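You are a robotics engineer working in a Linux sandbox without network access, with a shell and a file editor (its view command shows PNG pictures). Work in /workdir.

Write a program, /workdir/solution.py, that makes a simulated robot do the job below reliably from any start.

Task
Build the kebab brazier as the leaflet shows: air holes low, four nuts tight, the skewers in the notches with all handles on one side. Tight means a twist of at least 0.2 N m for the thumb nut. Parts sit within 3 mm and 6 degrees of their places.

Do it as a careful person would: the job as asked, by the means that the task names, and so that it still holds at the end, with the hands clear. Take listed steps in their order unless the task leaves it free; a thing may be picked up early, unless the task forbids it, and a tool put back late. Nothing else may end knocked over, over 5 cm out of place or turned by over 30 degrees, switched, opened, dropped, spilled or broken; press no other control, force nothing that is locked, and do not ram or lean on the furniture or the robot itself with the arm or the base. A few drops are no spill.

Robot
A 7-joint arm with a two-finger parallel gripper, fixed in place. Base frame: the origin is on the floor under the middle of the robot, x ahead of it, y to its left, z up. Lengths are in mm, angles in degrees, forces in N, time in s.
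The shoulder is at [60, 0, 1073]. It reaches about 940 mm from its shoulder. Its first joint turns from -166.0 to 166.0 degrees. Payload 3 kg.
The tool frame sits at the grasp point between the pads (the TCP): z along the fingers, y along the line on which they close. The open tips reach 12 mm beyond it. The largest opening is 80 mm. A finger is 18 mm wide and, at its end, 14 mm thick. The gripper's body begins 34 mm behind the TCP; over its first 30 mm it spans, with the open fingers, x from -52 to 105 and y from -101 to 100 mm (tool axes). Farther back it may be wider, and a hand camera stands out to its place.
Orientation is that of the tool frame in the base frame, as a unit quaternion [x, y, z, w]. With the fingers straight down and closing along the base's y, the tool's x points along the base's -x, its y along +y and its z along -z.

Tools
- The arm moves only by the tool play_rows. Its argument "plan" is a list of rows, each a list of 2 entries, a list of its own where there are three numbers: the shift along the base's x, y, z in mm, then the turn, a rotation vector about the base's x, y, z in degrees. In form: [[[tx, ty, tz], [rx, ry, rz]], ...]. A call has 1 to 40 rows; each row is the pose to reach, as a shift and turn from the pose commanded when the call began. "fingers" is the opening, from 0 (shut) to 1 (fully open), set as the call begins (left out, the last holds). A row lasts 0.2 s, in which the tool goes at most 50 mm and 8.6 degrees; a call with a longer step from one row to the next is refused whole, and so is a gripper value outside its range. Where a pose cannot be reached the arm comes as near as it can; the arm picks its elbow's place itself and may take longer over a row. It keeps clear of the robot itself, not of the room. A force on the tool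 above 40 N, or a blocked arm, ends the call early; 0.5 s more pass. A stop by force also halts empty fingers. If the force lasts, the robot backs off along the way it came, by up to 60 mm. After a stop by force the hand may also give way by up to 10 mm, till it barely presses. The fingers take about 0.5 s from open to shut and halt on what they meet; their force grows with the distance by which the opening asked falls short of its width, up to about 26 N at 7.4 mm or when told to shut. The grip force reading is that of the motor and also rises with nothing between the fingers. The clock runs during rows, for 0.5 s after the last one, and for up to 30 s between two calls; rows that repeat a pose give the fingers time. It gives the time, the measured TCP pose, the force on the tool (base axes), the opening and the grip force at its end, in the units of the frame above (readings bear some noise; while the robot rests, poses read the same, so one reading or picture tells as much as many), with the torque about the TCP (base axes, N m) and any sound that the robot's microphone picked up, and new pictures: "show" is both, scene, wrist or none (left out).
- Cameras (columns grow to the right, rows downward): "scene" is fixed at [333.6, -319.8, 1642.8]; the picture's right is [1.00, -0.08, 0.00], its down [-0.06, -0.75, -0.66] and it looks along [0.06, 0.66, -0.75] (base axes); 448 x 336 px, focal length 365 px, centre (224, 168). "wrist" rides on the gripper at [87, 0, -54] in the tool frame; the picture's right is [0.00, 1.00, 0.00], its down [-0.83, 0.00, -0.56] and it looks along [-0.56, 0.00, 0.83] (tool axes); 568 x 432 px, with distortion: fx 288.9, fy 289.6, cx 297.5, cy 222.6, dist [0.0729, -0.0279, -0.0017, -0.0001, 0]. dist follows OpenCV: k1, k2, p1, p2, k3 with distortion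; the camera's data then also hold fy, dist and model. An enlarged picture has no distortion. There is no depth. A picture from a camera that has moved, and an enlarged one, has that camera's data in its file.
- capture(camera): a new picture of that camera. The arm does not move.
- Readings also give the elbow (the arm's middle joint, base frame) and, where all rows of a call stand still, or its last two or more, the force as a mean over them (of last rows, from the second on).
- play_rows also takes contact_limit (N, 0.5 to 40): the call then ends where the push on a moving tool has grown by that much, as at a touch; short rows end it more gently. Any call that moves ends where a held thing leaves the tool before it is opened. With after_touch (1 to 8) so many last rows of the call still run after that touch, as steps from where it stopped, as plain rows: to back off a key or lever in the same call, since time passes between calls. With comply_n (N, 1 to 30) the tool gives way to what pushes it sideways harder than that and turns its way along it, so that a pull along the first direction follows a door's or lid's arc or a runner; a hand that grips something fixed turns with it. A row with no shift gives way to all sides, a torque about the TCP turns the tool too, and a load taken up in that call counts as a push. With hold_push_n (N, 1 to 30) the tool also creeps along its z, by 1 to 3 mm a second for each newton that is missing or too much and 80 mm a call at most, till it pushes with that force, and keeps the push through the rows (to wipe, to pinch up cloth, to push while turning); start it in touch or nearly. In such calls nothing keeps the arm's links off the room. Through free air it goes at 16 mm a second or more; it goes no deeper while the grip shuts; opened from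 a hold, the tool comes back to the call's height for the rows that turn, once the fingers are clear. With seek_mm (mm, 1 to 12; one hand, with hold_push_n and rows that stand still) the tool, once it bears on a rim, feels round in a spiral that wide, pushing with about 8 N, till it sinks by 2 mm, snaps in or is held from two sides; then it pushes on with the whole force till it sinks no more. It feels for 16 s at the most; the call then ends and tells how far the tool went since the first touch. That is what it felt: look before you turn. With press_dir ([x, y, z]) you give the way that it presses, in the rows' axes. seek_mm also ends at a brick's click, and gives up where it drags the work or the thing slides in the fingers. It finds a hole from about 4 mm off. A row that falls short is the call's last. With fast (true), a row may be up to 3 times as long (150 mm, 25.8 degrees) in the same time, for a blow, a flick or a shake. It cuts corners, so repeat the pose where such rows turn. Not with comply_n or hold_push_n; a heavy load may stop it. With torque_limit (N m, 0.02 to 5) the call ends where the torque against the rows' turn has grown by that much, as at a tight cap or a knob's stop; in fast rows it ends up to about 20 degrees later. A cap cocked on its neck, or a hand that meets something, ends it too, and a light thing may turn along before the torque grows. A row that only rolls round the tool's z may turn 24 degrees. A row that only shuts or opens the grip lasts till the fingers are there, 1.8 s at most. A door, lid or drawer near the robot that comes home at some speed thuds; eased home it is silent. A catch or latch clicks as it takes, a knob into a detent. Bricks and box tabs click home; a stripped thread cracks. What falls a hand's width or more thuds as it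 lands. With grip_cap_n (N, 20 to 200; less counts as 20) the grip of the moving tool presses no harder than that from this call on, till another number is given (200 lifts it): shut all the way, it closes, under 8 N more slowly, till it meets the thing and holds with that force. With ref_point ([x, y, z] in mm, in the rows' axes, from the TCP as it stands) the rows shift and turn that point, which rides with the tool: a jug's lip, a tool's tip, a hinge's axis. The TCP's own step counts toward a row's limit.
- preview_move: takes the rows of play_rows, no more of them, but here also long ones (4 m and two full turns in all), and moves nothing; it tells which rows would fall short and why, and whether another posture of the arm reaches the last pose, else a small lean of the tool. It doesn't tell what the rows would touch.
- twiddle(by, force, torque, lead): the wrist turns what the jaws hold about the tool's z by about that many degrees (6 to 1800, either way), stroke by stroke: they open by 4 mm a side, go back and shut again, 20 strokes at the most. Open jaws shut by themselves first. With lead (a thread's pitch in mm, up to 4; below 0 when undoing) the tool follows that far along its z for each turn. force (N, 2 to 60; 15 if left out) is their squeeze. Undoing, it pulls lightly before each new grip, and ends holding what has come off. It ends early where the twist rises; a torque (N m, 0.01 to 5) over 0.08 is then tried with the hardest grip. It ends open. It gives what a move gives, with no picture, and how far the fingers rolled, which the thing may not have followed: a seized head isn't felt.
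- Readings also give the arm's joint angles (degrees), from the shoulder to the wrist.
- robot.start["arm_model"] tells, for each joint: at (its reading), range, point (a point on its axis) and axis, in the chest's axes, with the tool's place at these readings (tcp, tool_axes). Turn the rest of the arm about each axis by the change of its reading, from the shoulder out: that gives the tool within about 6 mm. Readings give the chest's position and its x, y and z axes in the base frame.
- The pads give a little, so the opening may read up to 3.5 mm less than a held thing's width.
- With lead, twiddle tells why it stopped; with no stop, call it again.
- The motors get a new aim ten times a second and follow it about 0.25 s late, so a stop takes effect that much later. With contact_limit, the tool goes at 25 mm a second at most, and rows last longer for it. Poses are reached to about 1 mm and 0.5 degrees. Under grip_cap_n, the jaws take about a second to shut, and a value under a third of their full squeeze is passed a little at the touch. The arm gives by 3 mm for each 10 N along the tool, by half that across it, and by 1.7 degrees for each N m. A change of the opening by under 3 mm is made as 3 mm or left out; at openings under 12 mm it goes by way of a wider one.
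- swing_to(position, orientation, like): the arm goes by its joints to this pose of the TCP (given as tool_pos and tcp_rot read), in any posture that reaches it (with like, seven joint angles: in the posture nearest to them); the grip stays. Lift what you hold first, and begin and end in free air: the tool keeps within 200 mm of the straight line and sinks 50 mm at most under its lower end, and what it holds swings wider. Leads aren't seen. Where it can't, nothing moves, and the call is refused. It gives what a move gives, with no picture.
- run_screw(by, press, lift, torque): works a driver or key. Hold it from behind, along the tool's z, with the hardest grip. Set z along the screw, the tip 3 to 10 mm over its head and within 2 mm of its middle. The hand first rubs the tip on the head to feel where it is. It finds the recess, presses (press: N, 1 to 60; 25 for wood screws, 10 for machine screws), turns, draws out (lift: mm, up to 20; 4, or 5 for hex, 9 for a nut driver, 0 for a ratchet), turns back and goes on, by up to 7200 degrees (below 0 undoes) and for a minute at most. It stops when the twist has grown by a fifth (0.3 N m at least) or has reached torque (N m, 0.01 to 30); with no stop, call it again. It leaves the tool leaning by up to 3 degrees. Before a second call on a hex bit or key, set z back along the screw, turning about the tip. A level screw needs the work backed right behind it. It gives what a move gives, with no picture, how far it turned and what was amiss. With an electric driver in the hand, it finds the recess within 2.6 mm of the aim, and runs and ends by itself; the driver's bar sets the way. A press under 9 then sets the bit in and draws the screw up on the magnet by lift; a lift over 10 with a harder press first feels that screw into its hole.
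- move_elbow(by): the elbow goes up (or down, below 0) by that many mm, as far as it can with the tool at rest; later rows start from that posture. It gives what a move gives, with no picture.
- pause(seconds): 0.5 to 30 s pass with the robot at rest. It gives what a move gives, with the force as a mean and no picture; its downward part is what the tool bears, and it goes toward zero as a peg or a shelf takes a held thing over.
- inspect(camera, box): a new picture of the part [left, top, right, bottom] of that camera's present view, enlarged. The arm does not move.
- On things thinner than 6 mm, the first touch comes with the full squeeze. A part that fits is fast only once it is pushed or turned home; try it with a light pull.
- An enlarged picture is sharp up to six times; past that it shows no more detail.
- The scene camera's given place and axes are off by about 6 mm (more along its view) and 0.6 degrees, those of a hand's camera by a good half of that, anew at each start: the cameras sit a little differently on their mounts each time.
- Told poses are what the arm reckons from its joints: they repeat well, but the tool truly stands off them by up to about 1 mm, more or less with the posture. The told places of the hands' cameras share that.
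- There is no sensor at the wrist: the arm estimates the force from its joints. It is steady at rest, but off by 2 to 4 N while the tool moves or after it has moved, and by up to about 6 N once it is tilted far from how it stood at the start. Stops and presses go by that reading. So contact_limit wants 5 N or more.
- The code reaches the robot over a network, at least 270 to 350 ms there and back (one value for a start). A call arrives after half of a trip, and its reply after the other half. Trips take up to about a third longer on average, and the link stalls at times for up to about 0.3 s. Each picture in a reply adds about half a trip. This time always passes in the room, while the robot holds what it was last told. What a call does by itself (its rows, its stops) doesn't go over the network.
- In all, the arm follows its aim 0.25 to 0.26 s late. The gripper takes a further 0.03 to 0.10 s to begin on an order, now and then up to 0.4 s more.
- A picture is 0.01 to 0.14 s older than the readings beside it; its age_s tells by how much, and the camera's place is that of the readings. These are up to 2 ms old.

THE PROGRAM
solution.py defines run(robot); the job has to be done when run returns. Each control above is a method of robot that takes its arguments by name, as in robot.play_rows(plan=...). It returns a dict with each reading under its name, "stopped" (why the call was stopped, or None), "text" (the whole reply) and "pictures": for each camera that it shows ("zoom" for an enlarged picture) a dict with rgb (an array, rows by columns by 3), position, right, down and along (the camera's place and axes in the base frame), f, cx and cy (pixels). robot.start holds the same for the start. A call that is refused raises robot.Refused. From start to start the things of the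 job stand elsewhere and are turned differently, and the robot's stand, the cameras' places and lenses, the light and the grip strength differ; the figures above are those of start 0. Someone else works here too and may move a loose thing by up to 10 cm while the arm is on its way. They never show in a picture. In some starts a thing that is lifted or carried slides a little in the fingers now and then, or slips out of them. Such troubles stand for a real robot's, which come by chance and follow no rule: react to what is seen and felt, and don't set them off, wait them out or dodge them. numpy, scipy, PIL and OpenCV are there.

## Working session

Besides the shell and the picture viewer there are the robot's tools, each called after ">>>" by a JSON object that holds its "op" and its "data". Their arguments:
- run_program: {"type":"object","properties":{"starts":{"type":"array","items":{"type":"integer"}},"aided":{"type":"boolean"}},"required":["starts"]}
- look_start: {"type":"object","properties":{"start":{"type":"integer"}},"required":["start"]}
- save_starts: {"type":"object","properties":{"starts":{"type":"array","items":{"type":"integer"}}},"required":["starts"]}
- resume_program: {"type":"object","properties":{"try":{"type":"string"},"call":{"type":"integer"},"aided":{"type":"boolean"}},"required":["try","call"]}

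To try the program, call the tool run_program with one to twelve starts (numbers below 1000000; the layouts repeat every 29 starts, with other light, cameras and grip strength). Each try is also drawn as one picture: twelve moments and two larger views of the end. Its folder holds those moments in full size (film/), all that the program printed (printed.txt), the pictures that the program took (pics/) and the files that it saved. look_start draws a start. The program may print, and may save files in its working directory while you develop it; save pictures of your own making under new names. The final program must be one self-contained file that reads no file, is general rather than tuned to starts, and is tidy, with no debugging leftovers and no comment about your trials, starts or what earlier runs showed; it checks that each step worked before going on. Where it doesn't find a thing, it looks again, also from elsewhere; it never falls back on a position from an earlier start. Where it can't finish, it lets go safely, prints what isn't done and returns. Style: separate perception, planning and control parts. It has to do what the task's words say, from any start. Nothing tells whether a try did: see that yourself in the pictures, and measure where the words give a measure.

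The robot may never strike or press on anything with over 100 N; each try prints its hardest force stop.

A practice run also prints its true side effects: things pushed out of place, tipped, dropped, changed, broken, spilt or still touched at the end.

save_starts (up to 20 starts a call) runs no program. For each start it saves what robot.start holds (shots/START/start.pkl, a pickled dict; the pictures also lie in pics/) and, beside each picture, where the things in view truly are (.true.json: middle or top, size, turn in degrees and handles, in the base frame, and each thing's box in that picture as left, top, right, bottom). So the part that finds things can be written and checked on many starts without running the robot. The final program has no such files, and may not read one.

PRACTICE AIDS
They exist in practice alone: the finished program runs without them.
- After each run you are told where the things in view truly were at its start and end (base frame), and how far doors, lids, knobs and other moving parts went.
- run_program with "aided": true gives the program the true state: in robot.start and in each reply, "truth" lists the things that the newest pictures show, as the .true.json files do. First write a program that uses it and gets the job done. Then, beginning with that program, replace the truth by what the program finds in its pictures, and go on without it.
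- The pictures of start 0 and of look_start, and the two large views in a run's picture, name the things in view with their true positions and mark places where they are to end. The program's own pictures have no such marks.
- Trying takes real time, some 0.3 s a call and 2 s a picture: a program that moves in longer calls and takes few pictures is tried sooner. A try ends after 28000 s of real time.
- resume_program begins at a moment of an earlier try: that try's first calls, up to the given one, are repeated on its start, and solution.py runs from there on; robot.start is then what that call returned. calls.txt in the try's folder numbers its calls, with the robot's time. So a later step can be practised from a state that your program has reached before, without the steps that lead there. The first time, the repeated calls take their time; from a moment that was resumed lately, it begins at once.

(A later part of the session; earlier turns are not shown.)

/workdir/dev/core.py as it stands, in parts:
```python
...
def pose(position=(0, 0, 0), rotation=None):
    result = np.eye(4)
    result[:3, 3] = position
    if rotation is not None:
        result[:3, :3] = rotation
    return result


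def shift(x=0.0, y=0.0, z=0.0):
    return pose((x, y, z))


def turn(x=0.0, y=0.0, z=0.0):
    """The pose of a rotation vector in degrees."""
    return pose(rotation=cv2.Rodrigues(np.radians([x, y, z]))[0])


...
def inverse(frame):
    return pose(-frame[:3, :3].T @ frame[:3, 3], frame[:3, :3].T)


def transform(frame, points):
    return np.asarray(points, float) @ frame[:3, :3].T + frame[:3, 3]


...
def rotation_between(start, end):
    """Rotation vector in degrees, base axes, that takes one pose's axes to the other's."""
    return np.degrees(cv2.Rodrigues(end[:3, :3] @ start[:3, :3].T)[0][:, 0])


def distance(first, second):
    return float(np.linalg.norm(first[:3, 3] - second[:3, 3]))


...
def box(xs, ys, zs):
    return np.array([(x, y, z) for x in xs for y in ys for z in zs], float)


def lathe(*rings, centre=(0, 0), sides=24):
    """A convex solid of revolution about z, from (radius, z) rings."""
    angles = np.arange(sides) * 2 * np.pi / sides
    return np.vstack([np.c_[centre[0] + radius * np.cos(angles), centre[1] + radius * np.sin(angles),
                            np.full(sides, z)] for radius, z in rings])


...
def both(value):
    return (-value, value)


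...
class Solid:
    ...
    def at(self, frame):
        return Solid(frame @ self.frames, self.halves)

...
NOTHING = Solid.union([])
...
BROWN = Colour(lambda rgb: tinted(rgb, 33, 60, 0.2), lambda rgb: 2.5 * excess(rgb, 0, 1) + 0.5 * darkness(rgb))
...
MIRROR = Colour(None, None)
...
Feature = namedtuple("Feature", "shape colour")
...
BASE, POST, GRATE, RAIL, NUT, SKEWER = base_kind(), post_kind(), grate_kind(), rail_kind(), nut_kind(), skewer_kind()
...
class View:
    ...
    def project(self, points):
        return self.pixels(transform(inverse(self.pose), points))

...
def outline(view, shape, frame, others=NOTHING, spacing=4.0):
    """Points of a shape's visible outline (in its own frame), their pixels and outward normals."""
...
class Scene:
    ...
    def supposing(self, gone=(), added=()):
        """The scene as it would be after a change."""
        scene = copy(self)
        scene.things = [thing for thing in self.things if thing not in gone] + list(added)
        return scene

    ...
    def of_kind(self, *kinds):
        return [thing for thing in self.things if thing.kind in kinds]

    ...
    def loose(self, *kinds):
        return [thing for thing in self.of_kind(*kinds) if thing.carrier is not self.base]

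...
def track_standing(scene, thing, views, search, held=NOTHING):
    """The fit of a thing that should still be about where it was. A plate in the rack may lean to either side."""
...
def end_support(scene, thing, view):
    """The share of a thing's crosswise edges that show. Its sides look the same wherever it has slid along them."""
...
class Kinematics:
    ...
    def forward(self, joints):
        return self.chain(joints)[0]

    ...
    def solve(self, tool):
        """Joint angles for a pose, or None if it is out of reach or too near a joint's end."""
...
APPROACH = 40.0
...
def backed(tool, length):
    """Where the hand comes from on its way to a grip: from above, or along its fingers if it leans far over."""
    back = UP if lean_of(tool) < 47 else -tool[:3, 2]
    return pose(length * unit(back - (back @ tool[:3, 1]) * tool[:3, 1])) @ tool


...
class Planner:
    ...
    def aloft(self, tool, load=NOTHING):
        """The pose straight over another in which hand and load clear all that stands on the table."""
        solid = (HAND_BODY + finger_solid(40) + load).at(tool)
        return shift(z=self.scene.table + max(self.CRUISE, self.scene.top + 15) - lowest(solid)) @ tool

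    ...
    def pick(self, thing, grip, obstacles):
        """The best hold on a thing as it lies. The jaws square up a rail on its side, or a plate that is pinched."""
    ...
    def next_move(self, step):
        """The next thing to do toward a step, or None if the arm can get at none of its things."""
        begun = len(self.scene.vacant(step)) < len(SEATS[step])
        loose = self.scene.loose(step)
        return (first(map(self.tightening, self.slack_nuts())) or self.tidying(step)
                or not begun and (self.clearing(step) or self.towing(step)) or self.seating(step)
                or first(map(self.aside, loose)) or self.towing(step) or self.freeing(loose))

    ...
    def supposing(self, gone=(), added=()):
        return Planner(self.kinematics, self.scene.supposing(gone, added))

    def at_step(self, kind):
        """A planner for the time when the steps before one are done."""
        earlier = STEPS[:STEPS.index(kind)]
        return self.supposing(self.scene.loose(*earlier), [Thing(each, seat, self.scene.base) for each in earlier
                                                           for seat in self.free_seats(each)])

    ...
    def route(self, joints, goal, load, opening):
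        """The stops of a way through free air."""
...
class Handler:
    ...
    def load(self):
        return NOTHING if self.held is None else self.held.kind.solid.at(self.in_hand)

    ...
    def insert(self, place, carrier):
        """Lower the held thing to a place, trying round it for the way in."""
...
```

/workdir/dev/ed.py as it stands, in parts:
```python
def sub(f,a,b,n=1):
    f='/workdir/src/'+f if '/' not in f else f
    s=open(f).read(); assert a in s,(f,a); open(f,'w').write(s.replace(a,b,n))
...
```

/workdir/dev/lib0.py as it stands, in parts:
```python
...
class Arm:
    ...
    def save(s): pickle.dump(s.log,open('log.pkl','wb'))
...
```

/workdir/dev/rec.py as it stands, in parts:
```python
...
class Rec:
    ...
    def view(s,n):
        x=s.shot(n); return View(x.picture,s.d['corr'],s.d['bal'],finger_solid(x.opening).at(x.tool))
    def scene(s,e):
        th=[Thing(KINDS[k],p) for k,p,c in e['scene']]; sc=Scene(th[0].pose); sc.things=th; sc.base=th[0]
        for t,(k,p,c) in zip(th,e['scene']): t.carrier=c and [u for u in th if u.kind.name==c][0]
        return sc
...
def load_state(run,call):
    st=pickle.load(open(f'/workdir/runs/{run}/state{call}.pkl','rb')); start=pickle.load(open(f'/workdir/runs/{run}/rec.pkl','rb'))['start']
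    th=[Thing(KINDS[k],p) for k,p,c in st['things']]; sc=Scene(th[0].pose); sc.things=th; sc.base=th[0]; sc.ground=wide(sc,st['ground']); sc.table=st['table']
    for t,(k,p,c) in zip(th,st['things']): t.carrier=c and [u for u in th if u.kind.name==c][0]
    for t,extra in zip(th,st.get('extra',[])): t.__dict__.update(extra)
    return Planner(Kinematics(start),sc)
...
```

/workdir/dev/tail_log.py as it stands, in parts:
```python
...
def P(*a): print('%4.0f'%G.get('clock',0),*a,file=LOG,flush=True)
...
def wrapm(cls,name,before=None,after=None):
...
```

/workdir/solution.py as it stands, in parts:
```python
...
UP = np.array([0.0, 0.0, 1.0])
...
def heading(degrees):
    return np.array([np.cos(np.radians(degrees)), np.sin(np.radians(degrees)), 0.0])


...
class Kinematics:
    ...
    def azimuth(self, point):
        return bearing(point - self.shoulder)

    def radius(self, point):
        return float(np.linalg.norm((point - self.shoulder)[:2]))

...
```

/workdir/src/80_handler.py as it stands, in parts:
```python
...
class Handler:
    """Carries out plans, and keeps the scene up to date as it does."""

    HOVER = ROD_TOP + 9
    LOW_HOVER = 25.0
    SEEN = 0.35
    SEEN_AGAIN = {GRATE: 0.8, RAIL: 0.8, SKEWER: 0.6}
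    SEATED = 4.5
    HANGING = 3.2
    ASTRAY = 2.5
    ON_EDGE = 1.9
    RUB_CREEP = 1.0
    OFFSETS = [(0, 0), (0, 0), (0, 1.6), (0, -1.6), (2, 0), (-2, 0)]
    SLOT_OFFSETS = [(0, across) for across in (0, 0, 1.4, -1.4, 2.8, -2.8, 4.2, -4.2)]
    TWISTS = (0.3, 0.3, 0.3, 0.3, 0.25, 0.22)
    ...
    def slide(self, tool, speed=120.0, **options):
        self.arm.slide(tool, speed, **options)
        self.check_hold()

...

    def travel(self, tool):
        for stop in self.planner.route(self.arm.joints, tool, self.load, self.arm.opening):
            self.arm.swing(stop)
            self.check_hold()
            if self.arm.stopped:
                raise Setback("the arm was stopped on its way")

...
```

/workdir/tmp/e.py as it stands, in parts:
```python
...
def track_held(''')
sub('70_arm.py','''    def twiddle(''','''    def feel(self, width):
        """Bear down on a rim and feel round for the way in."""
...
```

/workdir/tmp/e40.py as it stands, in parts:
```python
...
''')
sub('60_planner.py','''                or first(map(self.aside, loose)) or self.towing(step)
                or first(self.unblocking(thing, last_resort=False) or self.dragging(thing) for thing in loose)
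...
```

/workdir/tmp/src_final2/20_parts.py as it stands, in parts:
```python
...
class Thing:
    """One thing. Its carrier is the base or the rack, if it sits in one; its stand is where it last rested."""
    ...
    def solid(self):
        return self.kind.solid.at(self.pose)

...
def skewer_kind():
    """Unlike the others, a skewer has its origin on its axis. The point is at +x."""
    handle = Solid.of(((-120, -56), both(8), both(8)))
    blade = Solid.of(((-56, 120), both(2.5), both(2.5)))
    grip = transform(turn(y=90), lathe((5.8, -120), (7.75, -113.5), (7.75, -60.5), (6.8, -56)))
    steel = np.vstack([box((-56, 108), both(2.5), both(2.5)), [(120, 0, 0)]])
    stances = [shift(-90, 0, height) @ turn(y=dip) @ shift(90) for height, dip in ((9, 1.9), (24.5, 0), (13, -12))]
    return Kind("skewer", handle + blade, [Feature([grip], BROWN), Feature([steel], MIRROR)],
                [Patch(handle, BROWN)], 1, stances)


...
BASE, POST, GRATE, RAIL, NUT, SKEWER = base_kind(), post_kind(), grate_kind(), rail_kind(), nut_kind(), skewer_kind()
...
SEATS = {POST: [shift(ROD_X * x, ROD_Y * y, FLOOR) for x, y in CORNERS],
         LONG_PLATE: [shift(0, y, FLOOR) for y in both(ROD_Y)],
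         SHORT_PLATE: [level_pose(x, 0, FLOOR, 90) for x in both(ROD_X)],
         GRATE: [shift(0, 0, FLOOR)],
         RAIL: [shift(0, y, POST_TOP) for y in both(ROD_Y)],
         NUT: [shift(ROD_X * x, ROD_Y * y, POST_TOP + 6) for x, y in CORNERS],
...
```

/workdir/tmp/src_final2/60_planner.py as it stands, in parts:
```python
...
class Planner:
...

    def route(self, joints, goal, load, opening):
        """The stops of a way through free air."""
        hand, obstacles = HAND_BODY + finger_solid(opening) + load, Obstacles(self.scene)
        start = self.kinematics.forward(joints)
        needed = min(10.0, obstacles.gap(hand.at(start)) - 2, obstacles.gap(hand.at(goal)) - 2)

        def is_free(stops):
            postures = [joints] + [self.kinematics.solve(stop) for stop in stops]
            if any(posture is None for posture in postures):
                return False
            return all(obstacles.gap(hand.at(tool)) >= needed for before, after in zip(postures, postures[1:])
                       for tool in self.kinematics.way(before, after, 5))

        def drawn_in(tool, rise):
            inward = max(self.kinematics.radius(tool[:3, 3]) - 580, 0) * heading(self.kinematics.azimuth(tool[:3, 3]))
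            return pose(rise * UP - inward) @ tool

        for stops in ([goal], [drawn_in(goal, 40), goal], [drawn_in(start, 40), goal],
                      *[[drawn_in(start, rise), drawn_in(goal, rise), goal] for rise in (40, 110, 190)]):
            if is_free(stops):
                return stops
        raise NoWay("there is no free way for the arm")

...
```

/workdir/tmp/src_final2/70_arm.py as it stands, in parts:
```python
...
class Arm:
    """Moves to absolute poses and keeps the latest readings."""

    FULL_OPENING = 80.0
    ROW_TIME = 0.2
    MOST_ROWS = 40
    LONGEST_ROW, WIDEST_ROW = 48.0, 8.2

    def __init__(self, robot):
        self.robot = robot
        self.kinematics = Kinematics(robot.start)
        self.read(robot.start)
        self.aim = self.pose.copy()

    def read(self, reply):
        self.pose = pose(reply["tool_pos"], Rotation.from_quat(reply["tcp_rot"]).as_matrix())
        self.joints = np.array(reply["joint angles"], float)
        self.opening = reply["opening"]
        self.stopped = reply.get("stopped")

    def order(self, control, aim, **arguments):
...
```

View /workdir/tmp/a.png

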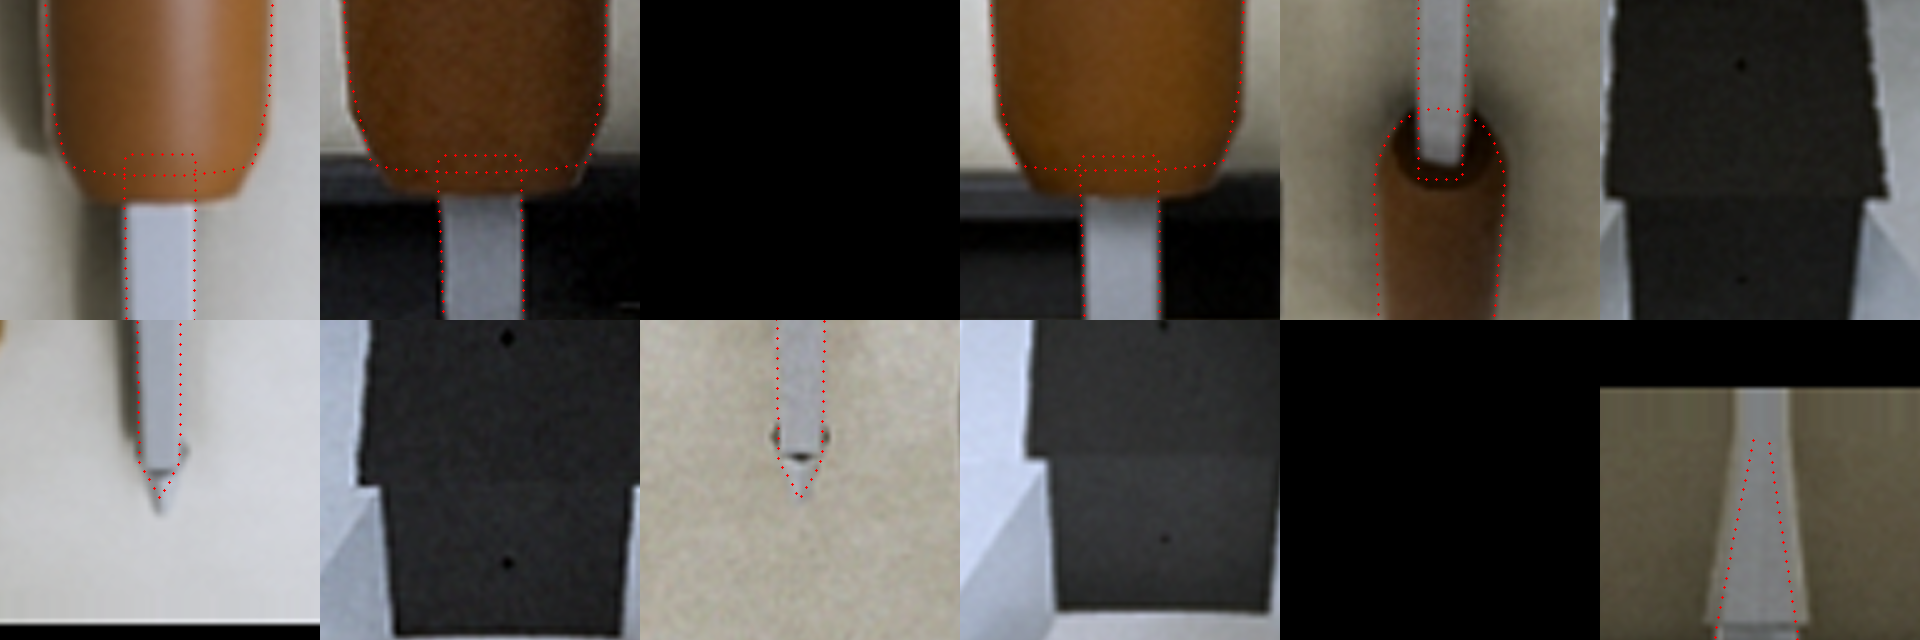

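```bash
cd /workdir; cat > tmp/w15.py <<'E'
import sys,time,glob,re; sys.path.insert(0,'/workdir/dev')
from rec import *
ims=[]
for run,n in (('054_start215',None),('057_start228',None),('054_start214',None),('060_start225',507),('060_start225',526),('060_start225',505)):
    R=Rec(run); E=[e for e in R.events if e['kind']=='skewer' and e['what']=='standing']; e=[e for e in E if e['n']==n][0] if n else E[1]; n=e['n']; v=R.view(n); fp=e['fit'][0]
    T=[t for t in R.shots[n]['truth'] if 'skewer' in t['name']]; c=transform(fp,SKEWER.middle); t=min(T,key=lambda t:np.linalg.norm(c-t['centre']))
    print({k:x for k,x in t.items() if k!='box'},(c-t['centre'])@fp[:3,0],SKEWER.middle)
    true=fp@shift(-(c-t['centre'])@fp[:3,0])
    row=[]
    for x in (-118,-56,116):
        px=v.project(transform(true,[(x,0,0)]))[0]; k=5; h=32
        M=np.array([[k,0,-k*(px[0]-h)],[0,k,-k*(px[1]-h)]],float); im=cv2.warpAffine(np.clip(v.rgb*230/np.percentile(v.rgb,99),0,255).astype(np.uint8),M,(2*h*k,2*h*k),flags=cv2.INTER_CUBIC)
        for f in SKEWER.features:
            p,q,nn=outline(v,f.shape,true,NOTHING,2.0)
            for u in q: cv2.circle(im,tuple(np.int32(M@np.r_[u,1]).tolist()),1,(255,0,0),-1)
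        row.append(im)
    ims.append(np.vstack(row))
Image.fromarray(np.hstack(ims)).save('/workdir/tmp/a.png')
E
python3 tmp/w15.py
```

```text
{'name': 'short skewer', 'centre': [728.0, 389.0, 764.0], 'size': [16.0, 241.0, 16.0], 'yaw': -58.0, 'tilt': 0, 'foot_top_z': [756.0, 773.0]} -0.37989129698684776 [0. 0. 0.]
{'name': 'short skewer', 'centre': [632.0, 381.0, 746.0], 'size': [16.0, 241.0, 16.0], 'yaw': -44.0, 'tilt': 2, 'foot_top_z': [735.0, 758.0]} -0.6364330550889782 [0. 0. 0.]
{'name': 'short skewer', 'centre': [774.0, 236.0, 764.0], 'size': [16.0, 241.0, 16.0], 'yaw': -55.0, 'tilt': 0, 'foot_top_z': [756.0, 772.0]} -0.49687855519980606 [0. 0. 0.]
{'name': 'short skewer', 'centre': [838.0, 79.0, 764.0], 'size': [16.0, 241.0, 16.0], 'yaw': -45.0, 'tilt': 0, 'foot_top_z': [756.0, 772.0]} -0.44177199108428367 [0. 0. 0.]
{'name': 'short skewer', 'centre': [820.0, 129.0, 764.0], 'size': [16.0, 241.0, 16.0], 'yaw': 144.0, 'tilt': 0, 'foot_top_z': [756.0, 772.0]} 0.5484723317140523 [0. 0. 0.]
{'name': 'short skewer', 'centre': [838.0, 79.0, 764.0], 'size': [16.0, 241.0, 16.0], 'yaw': -45.0, 'tilt': 0, 'foot_top_z': [756.0, 772.0]} -0.22951069728739978 [0. 0. 0.]
```

View /workdir/tmp/a.png

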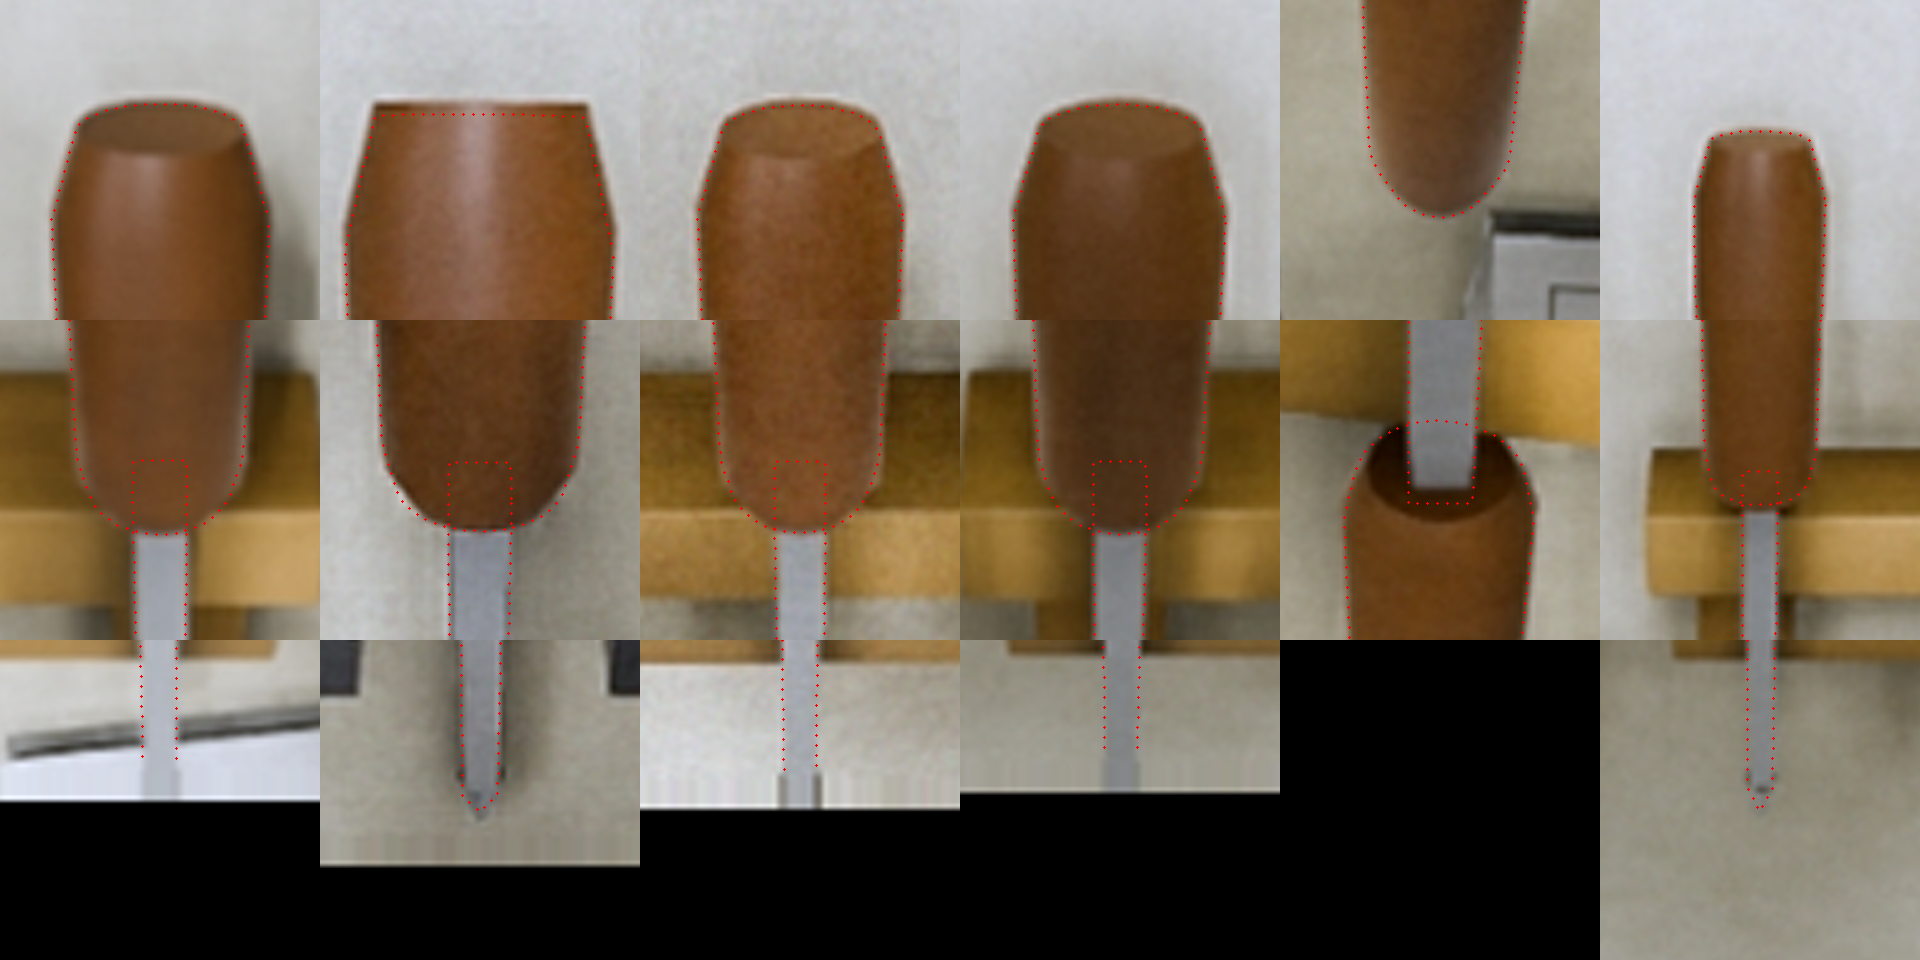

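```bash
cd /workdir; cat > tmp/w16.py <<'E'
import sys,time,glob,re; sys.path.insert(0,'/workdir/dev')
from rec import *
import core
cases=[]; rng=np.random.default_rng(0)
for pat in ('051','052','054','057','058','060'):
  for d in sorted(glob.glob(f'/workdir/runs/{pat}_start*')):
    try: R=Rec(d.split('/')[-1])
    except Exception as e: continue
    E=[e for e in R.events if e['what']=='standing' and e['kind']=='skewer']
    for e in E:
        s=R.d['shots'][e['shot']]; T=[t for t in s['truth'] or [] if 'skewer' in t['name']]
        fp=e['fit'][0]; g=e['guess']
        if not T or sum(x['shot']==e['shot'] for x in E)>1: continue
        c=transform(fp,SKEWER.middle); t=min(T,key=lambda t:np.linalg.norm(c-t['centre']))
        if np.linalg.norm(c-t['centre'])>9: continue
        p=s['pic']; cam=pose(p['position'],np.array([p['right'],p['down'],p['along']]).T)
        q=transform(inverse(cam),transform(g,[(-120,0,0),(-56,0,0),(120,0,0)])); px=q[:,:2]/q[:,2:]*289+(297,222)
        seen=np.all((px>5)&(px<(563,427)),axis=1)&(q[:,2]>0)
        err0=(c-t['centre'])@fp[:3,0]
        if seen[0] and abs(err0)<2.2 and rng.random()>0.05: continue
        try: v=R.view(e['n'])
        except Exception: continue
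        sc=R.scene(e); th=[x for x in sc.things if x.kind is SKEWER and np.allclose(x.pose,g)]
        if not th: continue
        th[0].pose=fp@shift(-err0); cases.append((tuple(seen.astype(int).tolist())+(int(seen[0] and abs(err0)>=2.2),),sc,th[0],v))
print(len(cases))
core.is_placed_lengthwise=lambda *a:True
def model(butt,r,end,neck,tip):
    grip=transform(turn(y=90),lathe((5.8,butt),(7.75,-113.5),(7.75,-60.5),(r,end)))
    steel=np.vstack([box((end,neck),both(2.5),both(2.5)),[(tip,0,0)]])
    SKEWER.features[:]=[Feature([grip],BROWN),Feature([steel],MIRROR)]
print(SKEWER.details is SKEWER.features, SKEWER.marks is SKEWER.features)
for m in ((-120,6.8,-56,108,120),(-120.3,5.7,-54.2,111,124),(-120.3,5.7,-54.2,112,126),(-120.3,5.7,-54.2,114,126)):
    model(*m); SKEWER.details=SKEWER.marks=SKEWER.features; out={}
    for k,sc,t,v in cases:
        f=track_standing(sc,t,[v],4); out.setdefault(k,[]).append((transform(inverse(t.pose),f.pose[:3,3])[0],f.support,end_support(sc,t,v)))
    print(m)
    for k in sorted(out): A=np.array(out[k]); print('  ',k,len(A),'err %.2f sd %.2f max %.1f support %.2f ends %.2f min %.2f'%(A[:,0].mean(),A[:,0].std(),abs(A[:,0]).max(),A[:,1].mean(),A[:,2].mean(),A[:,2].min()),flush=True)
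E
timeout 400 python3 tmp/w16.py; grep -n "class Kind" -A28 src/20_parts.py
```

```text
66
True True
(-120, 6.8, -56, 108, 120)
   (0, 0, 1, 0) 4 err -0.01 sd 2.06 max 2.8 support 0.98 ends 1.00 min 1.00
   (0, 1, 0, 0) 1 err 0.62 sd 0.00 max 0.6 support 0.92 ends 0.68 min 0.68
   (0, 1, 1, 0) 26 err 1.33 sd 0.61 max 2.3 support 0.89 ends 0.43 min 0.14
   (1, 1, 0, 0) 10 err 0.06 sd 0.43 max 0.7 support 0.93 ends 0.84 min 0.70
   (1, 1, 0, 1) 6 err 3.76 sd 0.77 max 5.0 support 0.91 ends 0.64 min 0.00
   (1, 1, 1, 0) 15 err -0.43 sd 0.41 max 1.2 support 0.89 ends 0.84 min 0.69
   (1, 1, 1, 1) 4 err 4.29 sd 0.43 max 5.0 support 0.88 ends 0.82 min 0.60
(-120.3, 5.7, -54.2, 111, 124)
   (0, 0, 1, 0) 4 err -0.78 sd 0.37 max 1.3 support 0.98 ends 1.00 min 1.00
   (0, 1, 0, 0) 1 err -0.84 sd 0.00 max 0.8 support 0.92 ends 0.46 min 0.46
   (0, 1, 1, 0) 26 err 0.16 sd 0.37 max 1.0 support 0.90 ends 0.83 min 0.35
   (1, 1, 0, 0) 10 err 0.13 sd 0.46 max 1.1 support 0.94 ends 0.82 min 0.60
   (1, 1, 0, 1) 6 err 1.19 sd 0.74 max 2.4 support 0.92 ends 0.46 min 0.00
   (1, 1, 1, 0) 15 err -0.18 sd 0.41 max 0.9 support 0.91 ends 0.82 min 0.67
   (1, 1, 1, 1) 4 err 0.47 sd 0.54 max 1.1 support 0.90 ends 0.82 min 0.60
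(-120.3, 5.7, -54.2, 112, 126)
   (0, 0, 1, 0) 4 err -1.71 sd 0.67 max 2.7 support 0.97 ends 1.00 min 1.00
   (0, 1, 0, 0) 1 err -0.83 sd 0.00 max 0.8 support 0.93 ends 0.42 min 0.42
   (0, 1, 1, 0) 26 err 0.17 sd 0.36 max 1.1 support 0.90 ends 0.83 min 0.33
   (1, 1, 0, 0) 10 err 0.13 sd 0.46 max 1.1 support 0.94 ends 0.83 min 0.60
   (1, 1, 0, 1) 6 err 0.40 sd 1.09 max 2.4 support 0.92 ends 0.46 min 0.00
   (1, 1, 1, 0) 15 err -0.19 sd 0.40 max 0.9 support 0.91 ends 0.81 min 0.67
   (1, 1, 1, 1) 4 err -0.35 sd 0.50 max 1.0 support 0.91 ends 0.82 min 0.60
(-120.3, 5.7, -54.2, 114, 126)
   (0, 0, 1, 0) 4 err -1.60 sd 0.91 max 2.8 support 0.97 ends 1.00 min 1.00
   (0, 1, 0, 0) 1 err -0.76 sd 0.00 max 0.8 support 0.92 ends 0.46 min 0.46
   (0, 1, 1, 0) 26 err 0.15 sd 0.35 max 1.1 support 0.90 ends 0.83 min 0.35
   (1, 1, 0, 0) 10 err 0.13 sd 0.46 max 1.1 support 0.94 ends 0.82 min 0.60
   (1, 1, 0, 1) 6 err -0.13 sd 1.87 max 2.7 support 0.92 ends 0.46 min 0.00
   (1, 1, 1, 0) 15 err -0.19 sd 0.41 max 0.9 support 0.91 ends 0.82 min 0.70
   (1, 1, 1, 1) 4 err -1.03 sd 0.46 max 1.7 support 0.90 ends 0.82 min 0.60
17:class Kind:
18-    """What one kind of thing takes up, and what shows of it.
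19-
20-    Its features show over the table, its details over the base, and its marks when it has fallen.
21-    """
22-
23-    def __init__(self, name, solid, features, patches, folds=2, stances=(np.eye(4),), details=None, marks=None):
24-        self.name = name
25-        self.solid = solid
26-        self.features = features
27-        self.details = details or features
28-        self.marks = marks or features
29-        self.patches = patches
30-        self.colours = [patch.colour for patch in patches]
31-        self.folds = folds
32-        self.stances = list(stances)
33-        corners = np.vstack(solid.corners())
34-        self.middle = (corners.min(0) + corners.max(0)) / 2
35-        self.size = np.ptp(corners, axis=0)
36-        self.skin = solid.skin(10.0 if self.size.max() > 300 else 5.0)
37-
38-    def twins(self, frame):
39-        """The poses in which the thing looks the same."""
40-        return [frame @ turn(z=360 * index / self.folds) for index in range(self.folds)]
41-
42-    def resting(self, attitude):
43-        """The thing in an attitude, with its middle over the origin and its lowest point at height 0."""
44-        corners = np.vstack([piece for feature in self.marks for piece in feature.shape])
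45-        return shift(*-transform(attitude, self.middle)[:2], -transform(attitude, corners)[:, 2].min()) @ attitude
```

```bash
cd /workdir; cp tmp/src_final2/47_tracking.py src/47_tracking.py; python3 - <<'E'
import sys; sys.path.insert(0,'/workdir/dev')
from ed import *
sub('20_parts.py','lathe((5.8, -120), (7.75, -113.5), (7.75, -60.5), (6.8, -56))','lathe((5.8, -120.3), (7.75, -113.5), (7.75, -60.5), (5.7, -54.2))')
sub('20_parts.py','box((-56, 108), both(2.5), both(2.5)), [(120, 0, 0)]','box((-54.2, 111), both(2.5), both(2.5)), [(124, 0, 0)]')
E
python3 dev/build.py; diff -r src tmp/src_final2; cat > tmp/w17.py <<'E'
import sys,time,json; sys.path.insert(0,'/workdir/dev')
from rec import *
from scipy.optimize import least_squares
pl0=load_state('056_start22',0); sc=pl0.scene; Bi=inverse(sc.base.pose); k=pl0.kinematics
print(k.limits.T)
st=pickle.load(open('/workdir/runs/056_start22/state0.pkl','rb'))
def tool(n):
    c=json.load(open(f'/workdir/runs/059_start225/pics/{n}_wrist.json'))
    return pose(c['position'],Rotation.from_matrix(np.array([c['right'],c['down'],c['along']]).T).as_matrix())@inverse(st['mount'])
here=tool(608); far=max(sc.loose(SKEWER),key=lambda t:transform(Bi,t.centre)[0])
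seats=[sc.base.pose@s for s in SEATS[SKEWER]]
pl=pl0.at_step(SKEWER).supposing([t for t in sc.loose(SKEWER) if t is not far],[Thing(SKEWER,seats[i],sc.base) for i in (0,1,2,4)])
[setattr(n,"tight",True) for n in pl.scene.of_kind(NUT)]; p=pl.next_move(SKEWER)
goal=pl.aloft(backed(p.pick.tool,APPROACH),SKEWER.solid.at(inverse(p.grip.tool)))
def local(t,j):
    f=lambda q:np.r_[k.forward(q)[:3,3]-t[:3,3],5*rotation_between(k.forward(q),t),0.05*(q-j)]
    return least_squares(f,np.clip(j,k.limits[:,0]+1,k.limits[:,1]-1),bounds=k.limits.T).x
j0=k.solve(tool(596)); print(j0)
def ok(j):
    try: return len(pl.route(j,goal,NOTHING,0))
    except NoWay: return 'NO'
for d in ((0,0,0,0,0,0,0),(0,0,0,0,40,-30,-40),(0,0,0,0,60,-50,-60),(0,0,-30,0,-60,30,60),(0,0,0,0,-99,50,90)):
    j=local(here,j0+d); print(j.round(),round(distance(k.forward(j),here),1),ok(j),[ok(local(shift(z=h)@here,j)) for h in (50,100,150,200)])
E
python3 tmp/w17.py
```

```text
built 2889 lines
diff -r src/20_parts.py tmp/src_final2/20_parts.py
141,142c141,142
<     grip = transform(turn(y=90), lathe((5.8, -120.3), (7.75, -113.5), (7.75, -60.5), (5.7, -54.2)))
<     steel = np.vstack([box((-54.2, 111), both(2.5), both(2.5)), [(124, 0, 0)]])
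---
>     grip = transform(turn(y=90), lathe((5.8, -120), (7.75, -113.5), (7.75, -60.5), (6.8, -56)))
>     steel = np.vstack([box((-56, 108), both(2.5), both(2.5)), [(120, 0, 0)]])
diff -r src/80_handler.py tmp/src_final2/80_handler.py
277,279c277,279
<         tool = downward(transform(skewer.pose, (SKEWER_OFFSET, 0, 14.5)), yaw_of(skewer.pose) + 180)
<         self.travel(self.planner.aloft(tool))
<         self.slide(shift(z=12) @ tool, opening=0)
---
>         tool = downward(transform(skewer.pose, (SKEWER_OFFSET, 0, 14.5)), yaw_of(self.arm.aim))
>         self.slide(self.planner.aloft(tool), opening=0)
>         self.slide(shift(z=12) @ tool)
286d285
<         skewer.pose = skewer.pose @ shift(self.RUB_CREEP)
[[-164.  -99. -164.    6. -164.  -33. -209.]
 [ 164.   99.  164.  174.  164.  179.  119.]]
[ 30.74   8.27  -0.   141.39  98.77   7.12  69.58]
[ 96.  74. -81. 114.  83.  73. 119.] 0.6 NO ['NO', 'NO', 3, 2]
[ 18.  40.  15.  93. 164. -33.  -4.] 30.0 3 [1, 1, 1, 1]
[ 18.  40.  15.  93. 164. -33.  -4.] 30.0 3 [1, 1, 1, 1]
[ 96.  74. -81. 114.  83.  73. 119.] 0.6 NO ['NO', 'NO', 3, 2]
[ 96.  74. -81. 114.  83.  73. 119.] 0.6 NO ['NO', 'NO', 3, 2]
```

```bash
cd /workdir; python3 - <<'E'
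import sys; sys.path.insert(0,'/workdir/dev')
from ed import *
sub('60_planner.py','''        def drawn_in(tool, rise):
            inward = max(self.kinematics.radius(tool[:3, 3]) - 580, 0) * heading(self.kinematics.azimuth(tool[:3, 3]))
            return pose(rise * UP - inward) @ tool

        for stops in ([goal], [drawn_in(goal, 40), goal], [drawn_in(start, 40), goal],
                      *[[drawn_in(start, rise), drawn_in(goal, rise), goal] for rise in (40, 110, 190)]):
''','''        for stops in ([goal], [self.drawn_in(goal, 40), goal], [self.drawn_in(start, 40), goal],
                      *[[self.drawn_in(start, rise), self.drawn_in(goal, rise), goal] for rise in (40, 110, 190)]):
''')
sub('60_planner.py','''    def route(self, joints, goal, load, opening):
''','''    def drawn_in(self, tool, rise):
        """A pose higher up than another, and nearer to the shoulder if that one is far out."""
        inward = max(self.kinematics.radius(tool[:3, 3]) - 580, 0) * heading(self.kinematics.azimuth(tool[:3, 3]))
        return pose(rise * UP - inward) @ tool

    def route(self, joints, goal, load, opening):
''')
sub('80_handler.py','''    def travel(self, tool):
        for stop in self.planner.route(self.arm.joints, tool, self.load, self.arm.opening):
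''','''    def find_way(self, tool):
        """The stops of a way to a pose. If none is free from where the hand is, it first climbs in a straight line."""
        with suppress(NoWay):
            return self.planner.route(self.arm.joints, tool, self.load, self.arm.opening)
        if self.arm.kinematics.solve(tool) is not None:
            self.slide(self.planner.drawn_in(self.planner.aloft(self.arm.aim, self.load), self.CLIMB))
        return self.planner.route(self.arm.joints, tool, self.load, self.arm.opening)

    def travel(self, tool):
        for stop in self.find_way(tool):
''')
sub('80_handler.py','''    LOW_HOVER = 25.0
''','''    LOW_HOVER = 25.0
    CLIMB = 190.0
''')
E
python3 dev/build.py; awk 'length>120' solution.py; grep -h "NOWAY" runs/060*/out.txt | head; grep -h "STOP" runs/05[1-8]*/out.txt | grep -i short | head -3; cat dev/tail_notight.py; cat tmp/d8.py | head -30; cat dev/par2.sh; grep -n "route\|travel" src/75_survey.py
```

```text
built 2899 lines
def _tighten(self,plan): plan.thing.tight=True
Handler.tighten=_tighten
import sys; sys.path.insert(0,'/workdir/dev')
from rec import *
L=[]
oe=Scene.examine
def ex(s,k,g,v):
    f=oe(s,k,g,v); L.append((k,SC.get(id(g),0),f)); return f
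Scene.examine=ex
os_=ColourSpace.search; SC={}; KEEP=[]
def se(s,p,*a,**k):
    r=os_(s,p,*a,**k); KEEP.append(r); SC.update({id(g):x for x,g in r}); return r
ColourSpace.search=se
for run in sys.argv[1:]:
    vs,B,T=any_survey(run); L.clear(); sc=Scene(B); sc.take_stock(vs[:13]); m=sc.missing()
    if m and len(vs)>13: sc.take_stock(vs)
    out=[]
    for k in STOCK:
        good=[(s,f.support) for kk,s,f in L if kk is k and any(t.pose is f.pose for t in sc.things)]; bad=[(s,f.support) for kk,s,f in L if kk is k and not any(t.pose is f.pose for t in sc.things)]
        if good: out.append('%s %d/%d'%(k.name[:3]+k.name[-1],100*min(g[0] for g in good),100*min(g[1] for g in good))+(' (%d:%d)'%(len(bad),100*max(b[1] for b in bad)) if bad else ''))
    E=['%s %s'%(t.kind.name,e.round(1)) for t in sc.things for e in [terr(t.kind,t.pose,T)] if e is not None and (np.linalg.norm(e[:3])>2.5 or abs(e[3])>2)]
    print(run[9:],' '.join(out),[k.name for k in m] or '',[k.name for k in sc.missing()] or '',*E,flush=True)
#!/bin/bash
# usage: par2.sh script args...  (splits the args over two cores)
export OMP_NUM_THREADS=1 OPENBLAS_NUM_THREADS=1; s=$1; shift; A=(); B=(); i=0
for x in "$@"; do if ((i++%2)); then B+=($x); else A+=($x); fi; done
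python3 $s "${A[@]}" > /workdir/tmp/o1 2>&1 & python3 $s "${B[@]}" > /workdir/tmp/o2 2>&1; wait; cat /workdir/tmp/o1 /workdir/tmp/o2
```

```bash
cd /workdir; grep -h "STOP" runs/0[3-6]*/out.txt | sed 's/[0-9.-]\+/N/g' | cut -c1-130 | sort | uniq -c | sort -rn | head -8; time timeout 500 dev/par2.sh tmp/d8.py $(ls runs | grep -E "^(054|057|060)_") | sed -E 's/ (gra|rai|rac|res|pos|nut|lea|bas)[a-z] [0-9]+\/[0-9]+( \([0-9]+:[0-9]+\))?//g'
```

```text
    148  N   STOP play_rows stopped in row N: it sank and bears again, or is held from two sides; the commanded pose is now the measured o
     46  N   STOP play_rows stopped in row N: the held thing left the tool; the commanded pose is now the measured one [N N N]
     25 N   STOP play_rows stopped in row N: it sank and bears again, or is held from two sides; the commanded pose is now the measured on
      9 N   STOP play_rows stopped in row N: the held thing left the tool; the commanded pose is now the measured one [N N N]
      7  N   STOP play_rows stopped in row N: the held thing left the tool; the commanded pose is now the measured one [N N N ]
      7  N   STOP play_rows stopped in row N: the held thing left the tool; the commanded pose is now the measured one [N  N N]
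      7  N   STOP play_rows stopped in row N: the force on the tool passed its limit at N N (the readings are from after the stop); the co
      5 N   STOP play_rows stopped in row N: the held thing left the tool; the commanded pose is now the measured one [N  N N]
213 sket 38/60 sker 67/62  
215 sket 45/62 sker 76/78   nut [ 0.1  0.5  0.2 -5. ] nut [ 193.  -162.3    0.2    4.4] nut [  15.7 -163.1    0.2    4.4] nut [  78.3 -210.4    0.2    4.4]
217 sket 45/63 sker 73/56   nut [-1.   0.4 -0.1  3. ] nut [-0.3  0.3 -0.1 -6. ] nut [-84.5 -45.2  -0.1   3.4] nut [-148.5 -440.4   -0.1   -6. ]
219 sket 54/55 sker 43/64  
221 sket 50/60 sker 78/72  
224 sket 33/64 sker 75/72  
228 sket 44/66 sker 66/75  
24 sket 51/52 sker 74/68   post [-0.7  0.6  0.1  2.2] skewer [ 0.9  0.3 -1.5 -4.6]
225 sket 56/64 sker 55/69  
214 sket 45/61 sker 73/70  
216 sket 48/56 sker 78/53   skewer [-2.5  0.8 -0.6 -1.3]
218 sket 51/48 sker 41/62  
220 sket 45/57 sker 74/78  
222 sket 40/57 sker 74/78  
227 sket 54/57 sker 75/72   post [-1.6  0.5 -0.2  2.3] skewer [ 0.3  1.3 -2.1 -4.4]
229 sket 43/60 sker 73/78   skewer [ 0.8  0.5 -4.2 -0.6]
25 sket 36/57 sker 70/66  
226 sket 39/63 sker 70/70  
real	2m20.700s
user	4m34.544s
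sys	0m1.463s
```

```bash
cd /workdir; cp solution.py tmp/solution_final3.py; cat > solution.py <<'E'
def run(robot):
    r=robot.play_rows(plan=[[[0,40*i,min(i,3)*30],[0,0,0]] for i in range(1,17)]); print(r['stopped'],'|',r['text'][:420])
    r=robot.play_rows(plan=[[[0,-20,0],[0,0,0]]]*3); print(r['stopped'],'|',r['tool_pos'],r['tcp_rot'])
    r=robot.play_rows(plan=[[[0,-20,0],[0,0,0]]]*3); print(r['stopped'],'|',r['tool_pos'],r['tcp_rot'])
E
```

```text
(no output)
```

>>> {"op": "run_program", "data": {"starts": [0]}}

```text
start 0: the program ran to its end; ended at 6 s after 3 calls; force stops 0; side effects: none; picture: runs/061_start0/film.png
truly, at the start (base frame, mm): corner post middle [287.0, 336.0, 771.0], turned -158.0 degrees; corner post middle [423.0, 654.0, 771.0], turned -127.0 degrees; corner post middle [183.0, 349.0, 771.0], turned -143.0 degrees; corner post middle [464.0, 529.0, 771.0], turned 22.0 degrees; long plate middle [212.0, 778.0, 775.0], turned -50.0 degrees; short plate middle [139.0, 800.0, 775.0], turned -50.0 degrees; notched rail middle [4.0, 521.0, 749.0], turned -48.0 degrees; long plate middle [244.0, 805.0, 775.0], turned -50.0 degrees; short plate middle [222.0, 702.0, 775.0], turned -50.0 degrees; notched rail middle [51.0, 549.0, 749.0], turned -47.0 degrees; coal grate middle [103.0, 623.0, 766.0], turned -36.0 degrees; short skewer middle [498.0, 275.0, 764.0], turned -46.0 degrees; short skewer middle [696.0, 111.0, 746.0], turned -28.0 degrees; short skewer middle [592.0, 257.0, 764.0], turned -47.0 degrees; short skewer middle [623.0, 225.0, 764.0], turned -47.0 degrees; short skewer middle [653.0, 193.0, 764.0], turned -47.0 degrees
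truly, at the end (base frame, mm): corner post middle [287.0, 336.0, 771.0], turned -158.0 degrees; corner post middle [423.0, 654.0, 771.0], turned -127.0 degrees; corner post middle [183.0, 349.0, 771.0], turned -143.0 degrees; corner post middle [464.0, 529.0, 771.0], turned 22.0 degrees; long plate middle [212.0, 778.0, 775.0], turned -50.0 degrees; short plate middle [139.0, 800.0, 775.0], turned -50.0 degrees; notched rail middle [4.0, 521.0, 749.0], turned -48.0 degrees; long plate middle [244.0, 805.0, 775.0], turned -50.0 degrees; short plate middle [222.0, 702.0, 775.0], turned -50.0 degrees; notched rail middle [51.0, 549.0, 749.0], turned -47.0 degrees; coal grate middle [103.0, 623.0, 766.0], turned -36.0 degrees; short skewer middle [498.0, 275.0, 764.0], turned -46.0 degrees; short skewer middle [696.0, 111.0, 746.0], turned -28.0 degrees; short skewer middle [592.0, 257.0, 764.0], turned -47.0 degrees; short skewer middle [623.0, 225.0, 764.0], turned -47.0 degrees; short skewer middle [653.0, 193.0, 764.0], turned -47.0 degrees
None | clock: 2.9
tool_pos: [-11.1, 766.8, 1094.0]
tcp_rot: [0.0, 1.0, 0.001, 0.0]
wrist_force: [3.2, 0.1, 0.4]
torque: [0.08, 0.19, -0.08]
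opening: 79.9
gripper_force: 0.1
joint angles: [84.9, 59.0, 36.8, 27.9, -31.3, 97.7, 101.4]
elbow: [38.1, 307.9, 1179.1]
out of reach, approached as far as the arm can: row 9 (row 9: the arm is stretched; short by 17.0 mm and 0.0 degrees)
joints allow a turn about the tool's z of: [20.0
None | [-10.9, 746.4, 1094.2] [0.0, 1.0, 0.001, 0.0]
None | [-11.4, 726.6, 1094.9] [0.0, 1.0, 0.001, 0.0]
```

```bash
cd /workdir; python3 - <<'E'
import sys,pickle; sys.path.insert(0,'/workdir/dev')
from ed import *
print('text' in pickle.load(open('/workdir/runs/060_start225/rec.pkl','rb'))['start'])
sub('70_arm.py','''        self.stopped = reply.get("stopped")
''','''        self.stopped = reply.get("stopped") or (self.FELL_SHORT if self.FELL_SHORT in reply.get("text", "") else None)
''')
sub('70_arm.py','''    LONGEST_ROW, WIDEST_ROW = 48.0, 8.2
''','''    LONGEST_ROW, WIDEST_ROW = 48.0, 8.2
    FELL_SHORT = "out of reach"
''')
E
cat >> dev/tail_log.py <<'E'
wrapm(Arm,'read',after=lambda r,a,rep:'out of reach' in rep.get('text','') and P('  SHORT #%d'%G.get('n',0),[l for l in rep['text'].split('\n') if 'out of reach' in l],a.stopped))
E
python3 dev/build.py; awk 'length>120' solution.py; cp solution.py tmp/solution_final3.py; grep -n "stopped" src/*.py; cat dev/dig.sh; python3 dev/build.py dev/tail_log.py
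```

```text
True
built 2900 lines
src/70_arm.py:24:        self.stopped = reply.get("stopped") or (self.FELL_SHORT if self.FELL_SHORT in reply.get("text", "") else None)
src/70_arm.py:31:        self.aim = self.pose.copy() if self.stopped or aim is None else aim.copy()
src/70_arm.py:41:        if not self.stopped:
src/70_arm.py:58:            if self.stopped:
src/70_arm.py:72:            if not self.stopped:
src/80_handler.py:64:            if self.arm.stopped:
src/80_handler.py:65:                raise Setback("the arm was stopped on its way")
src/80_handler.py:74:        if way is None or self.arm.stopped or np.abs(self.arm.joints - self.arm.kinematics.solve(tool)).max() > 35:
src/80_handler.py:106:        if self.arm.stopped and not grip.sink:
src/80_handler.py:349:            nut.tight = "torque" in (self.arm.stopped or "")
#!/bin/bash
# digest of a run's logs
for d in /workdir/runs/$1_start*; do echo "== ${d##*/} $(tail -1 $d/out.txt) $(head -c 200 $d/printed.txt 2>/dev/null | tr '\n' ' ')"; grep "Not done\|SETBACK\|FOUND\|LOST\|STOP\|PUTDOWN\|LETGO\|swung\|Error\|PLAN.* \(turn\|tow\)" $d/out.txt | grep -v "sank and bears\|left the tool" | cut -c1-130; done
python3 /workdir/dev/final.py $(ls /workdir/runs | grep ^$1)
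built 3010 lines
```

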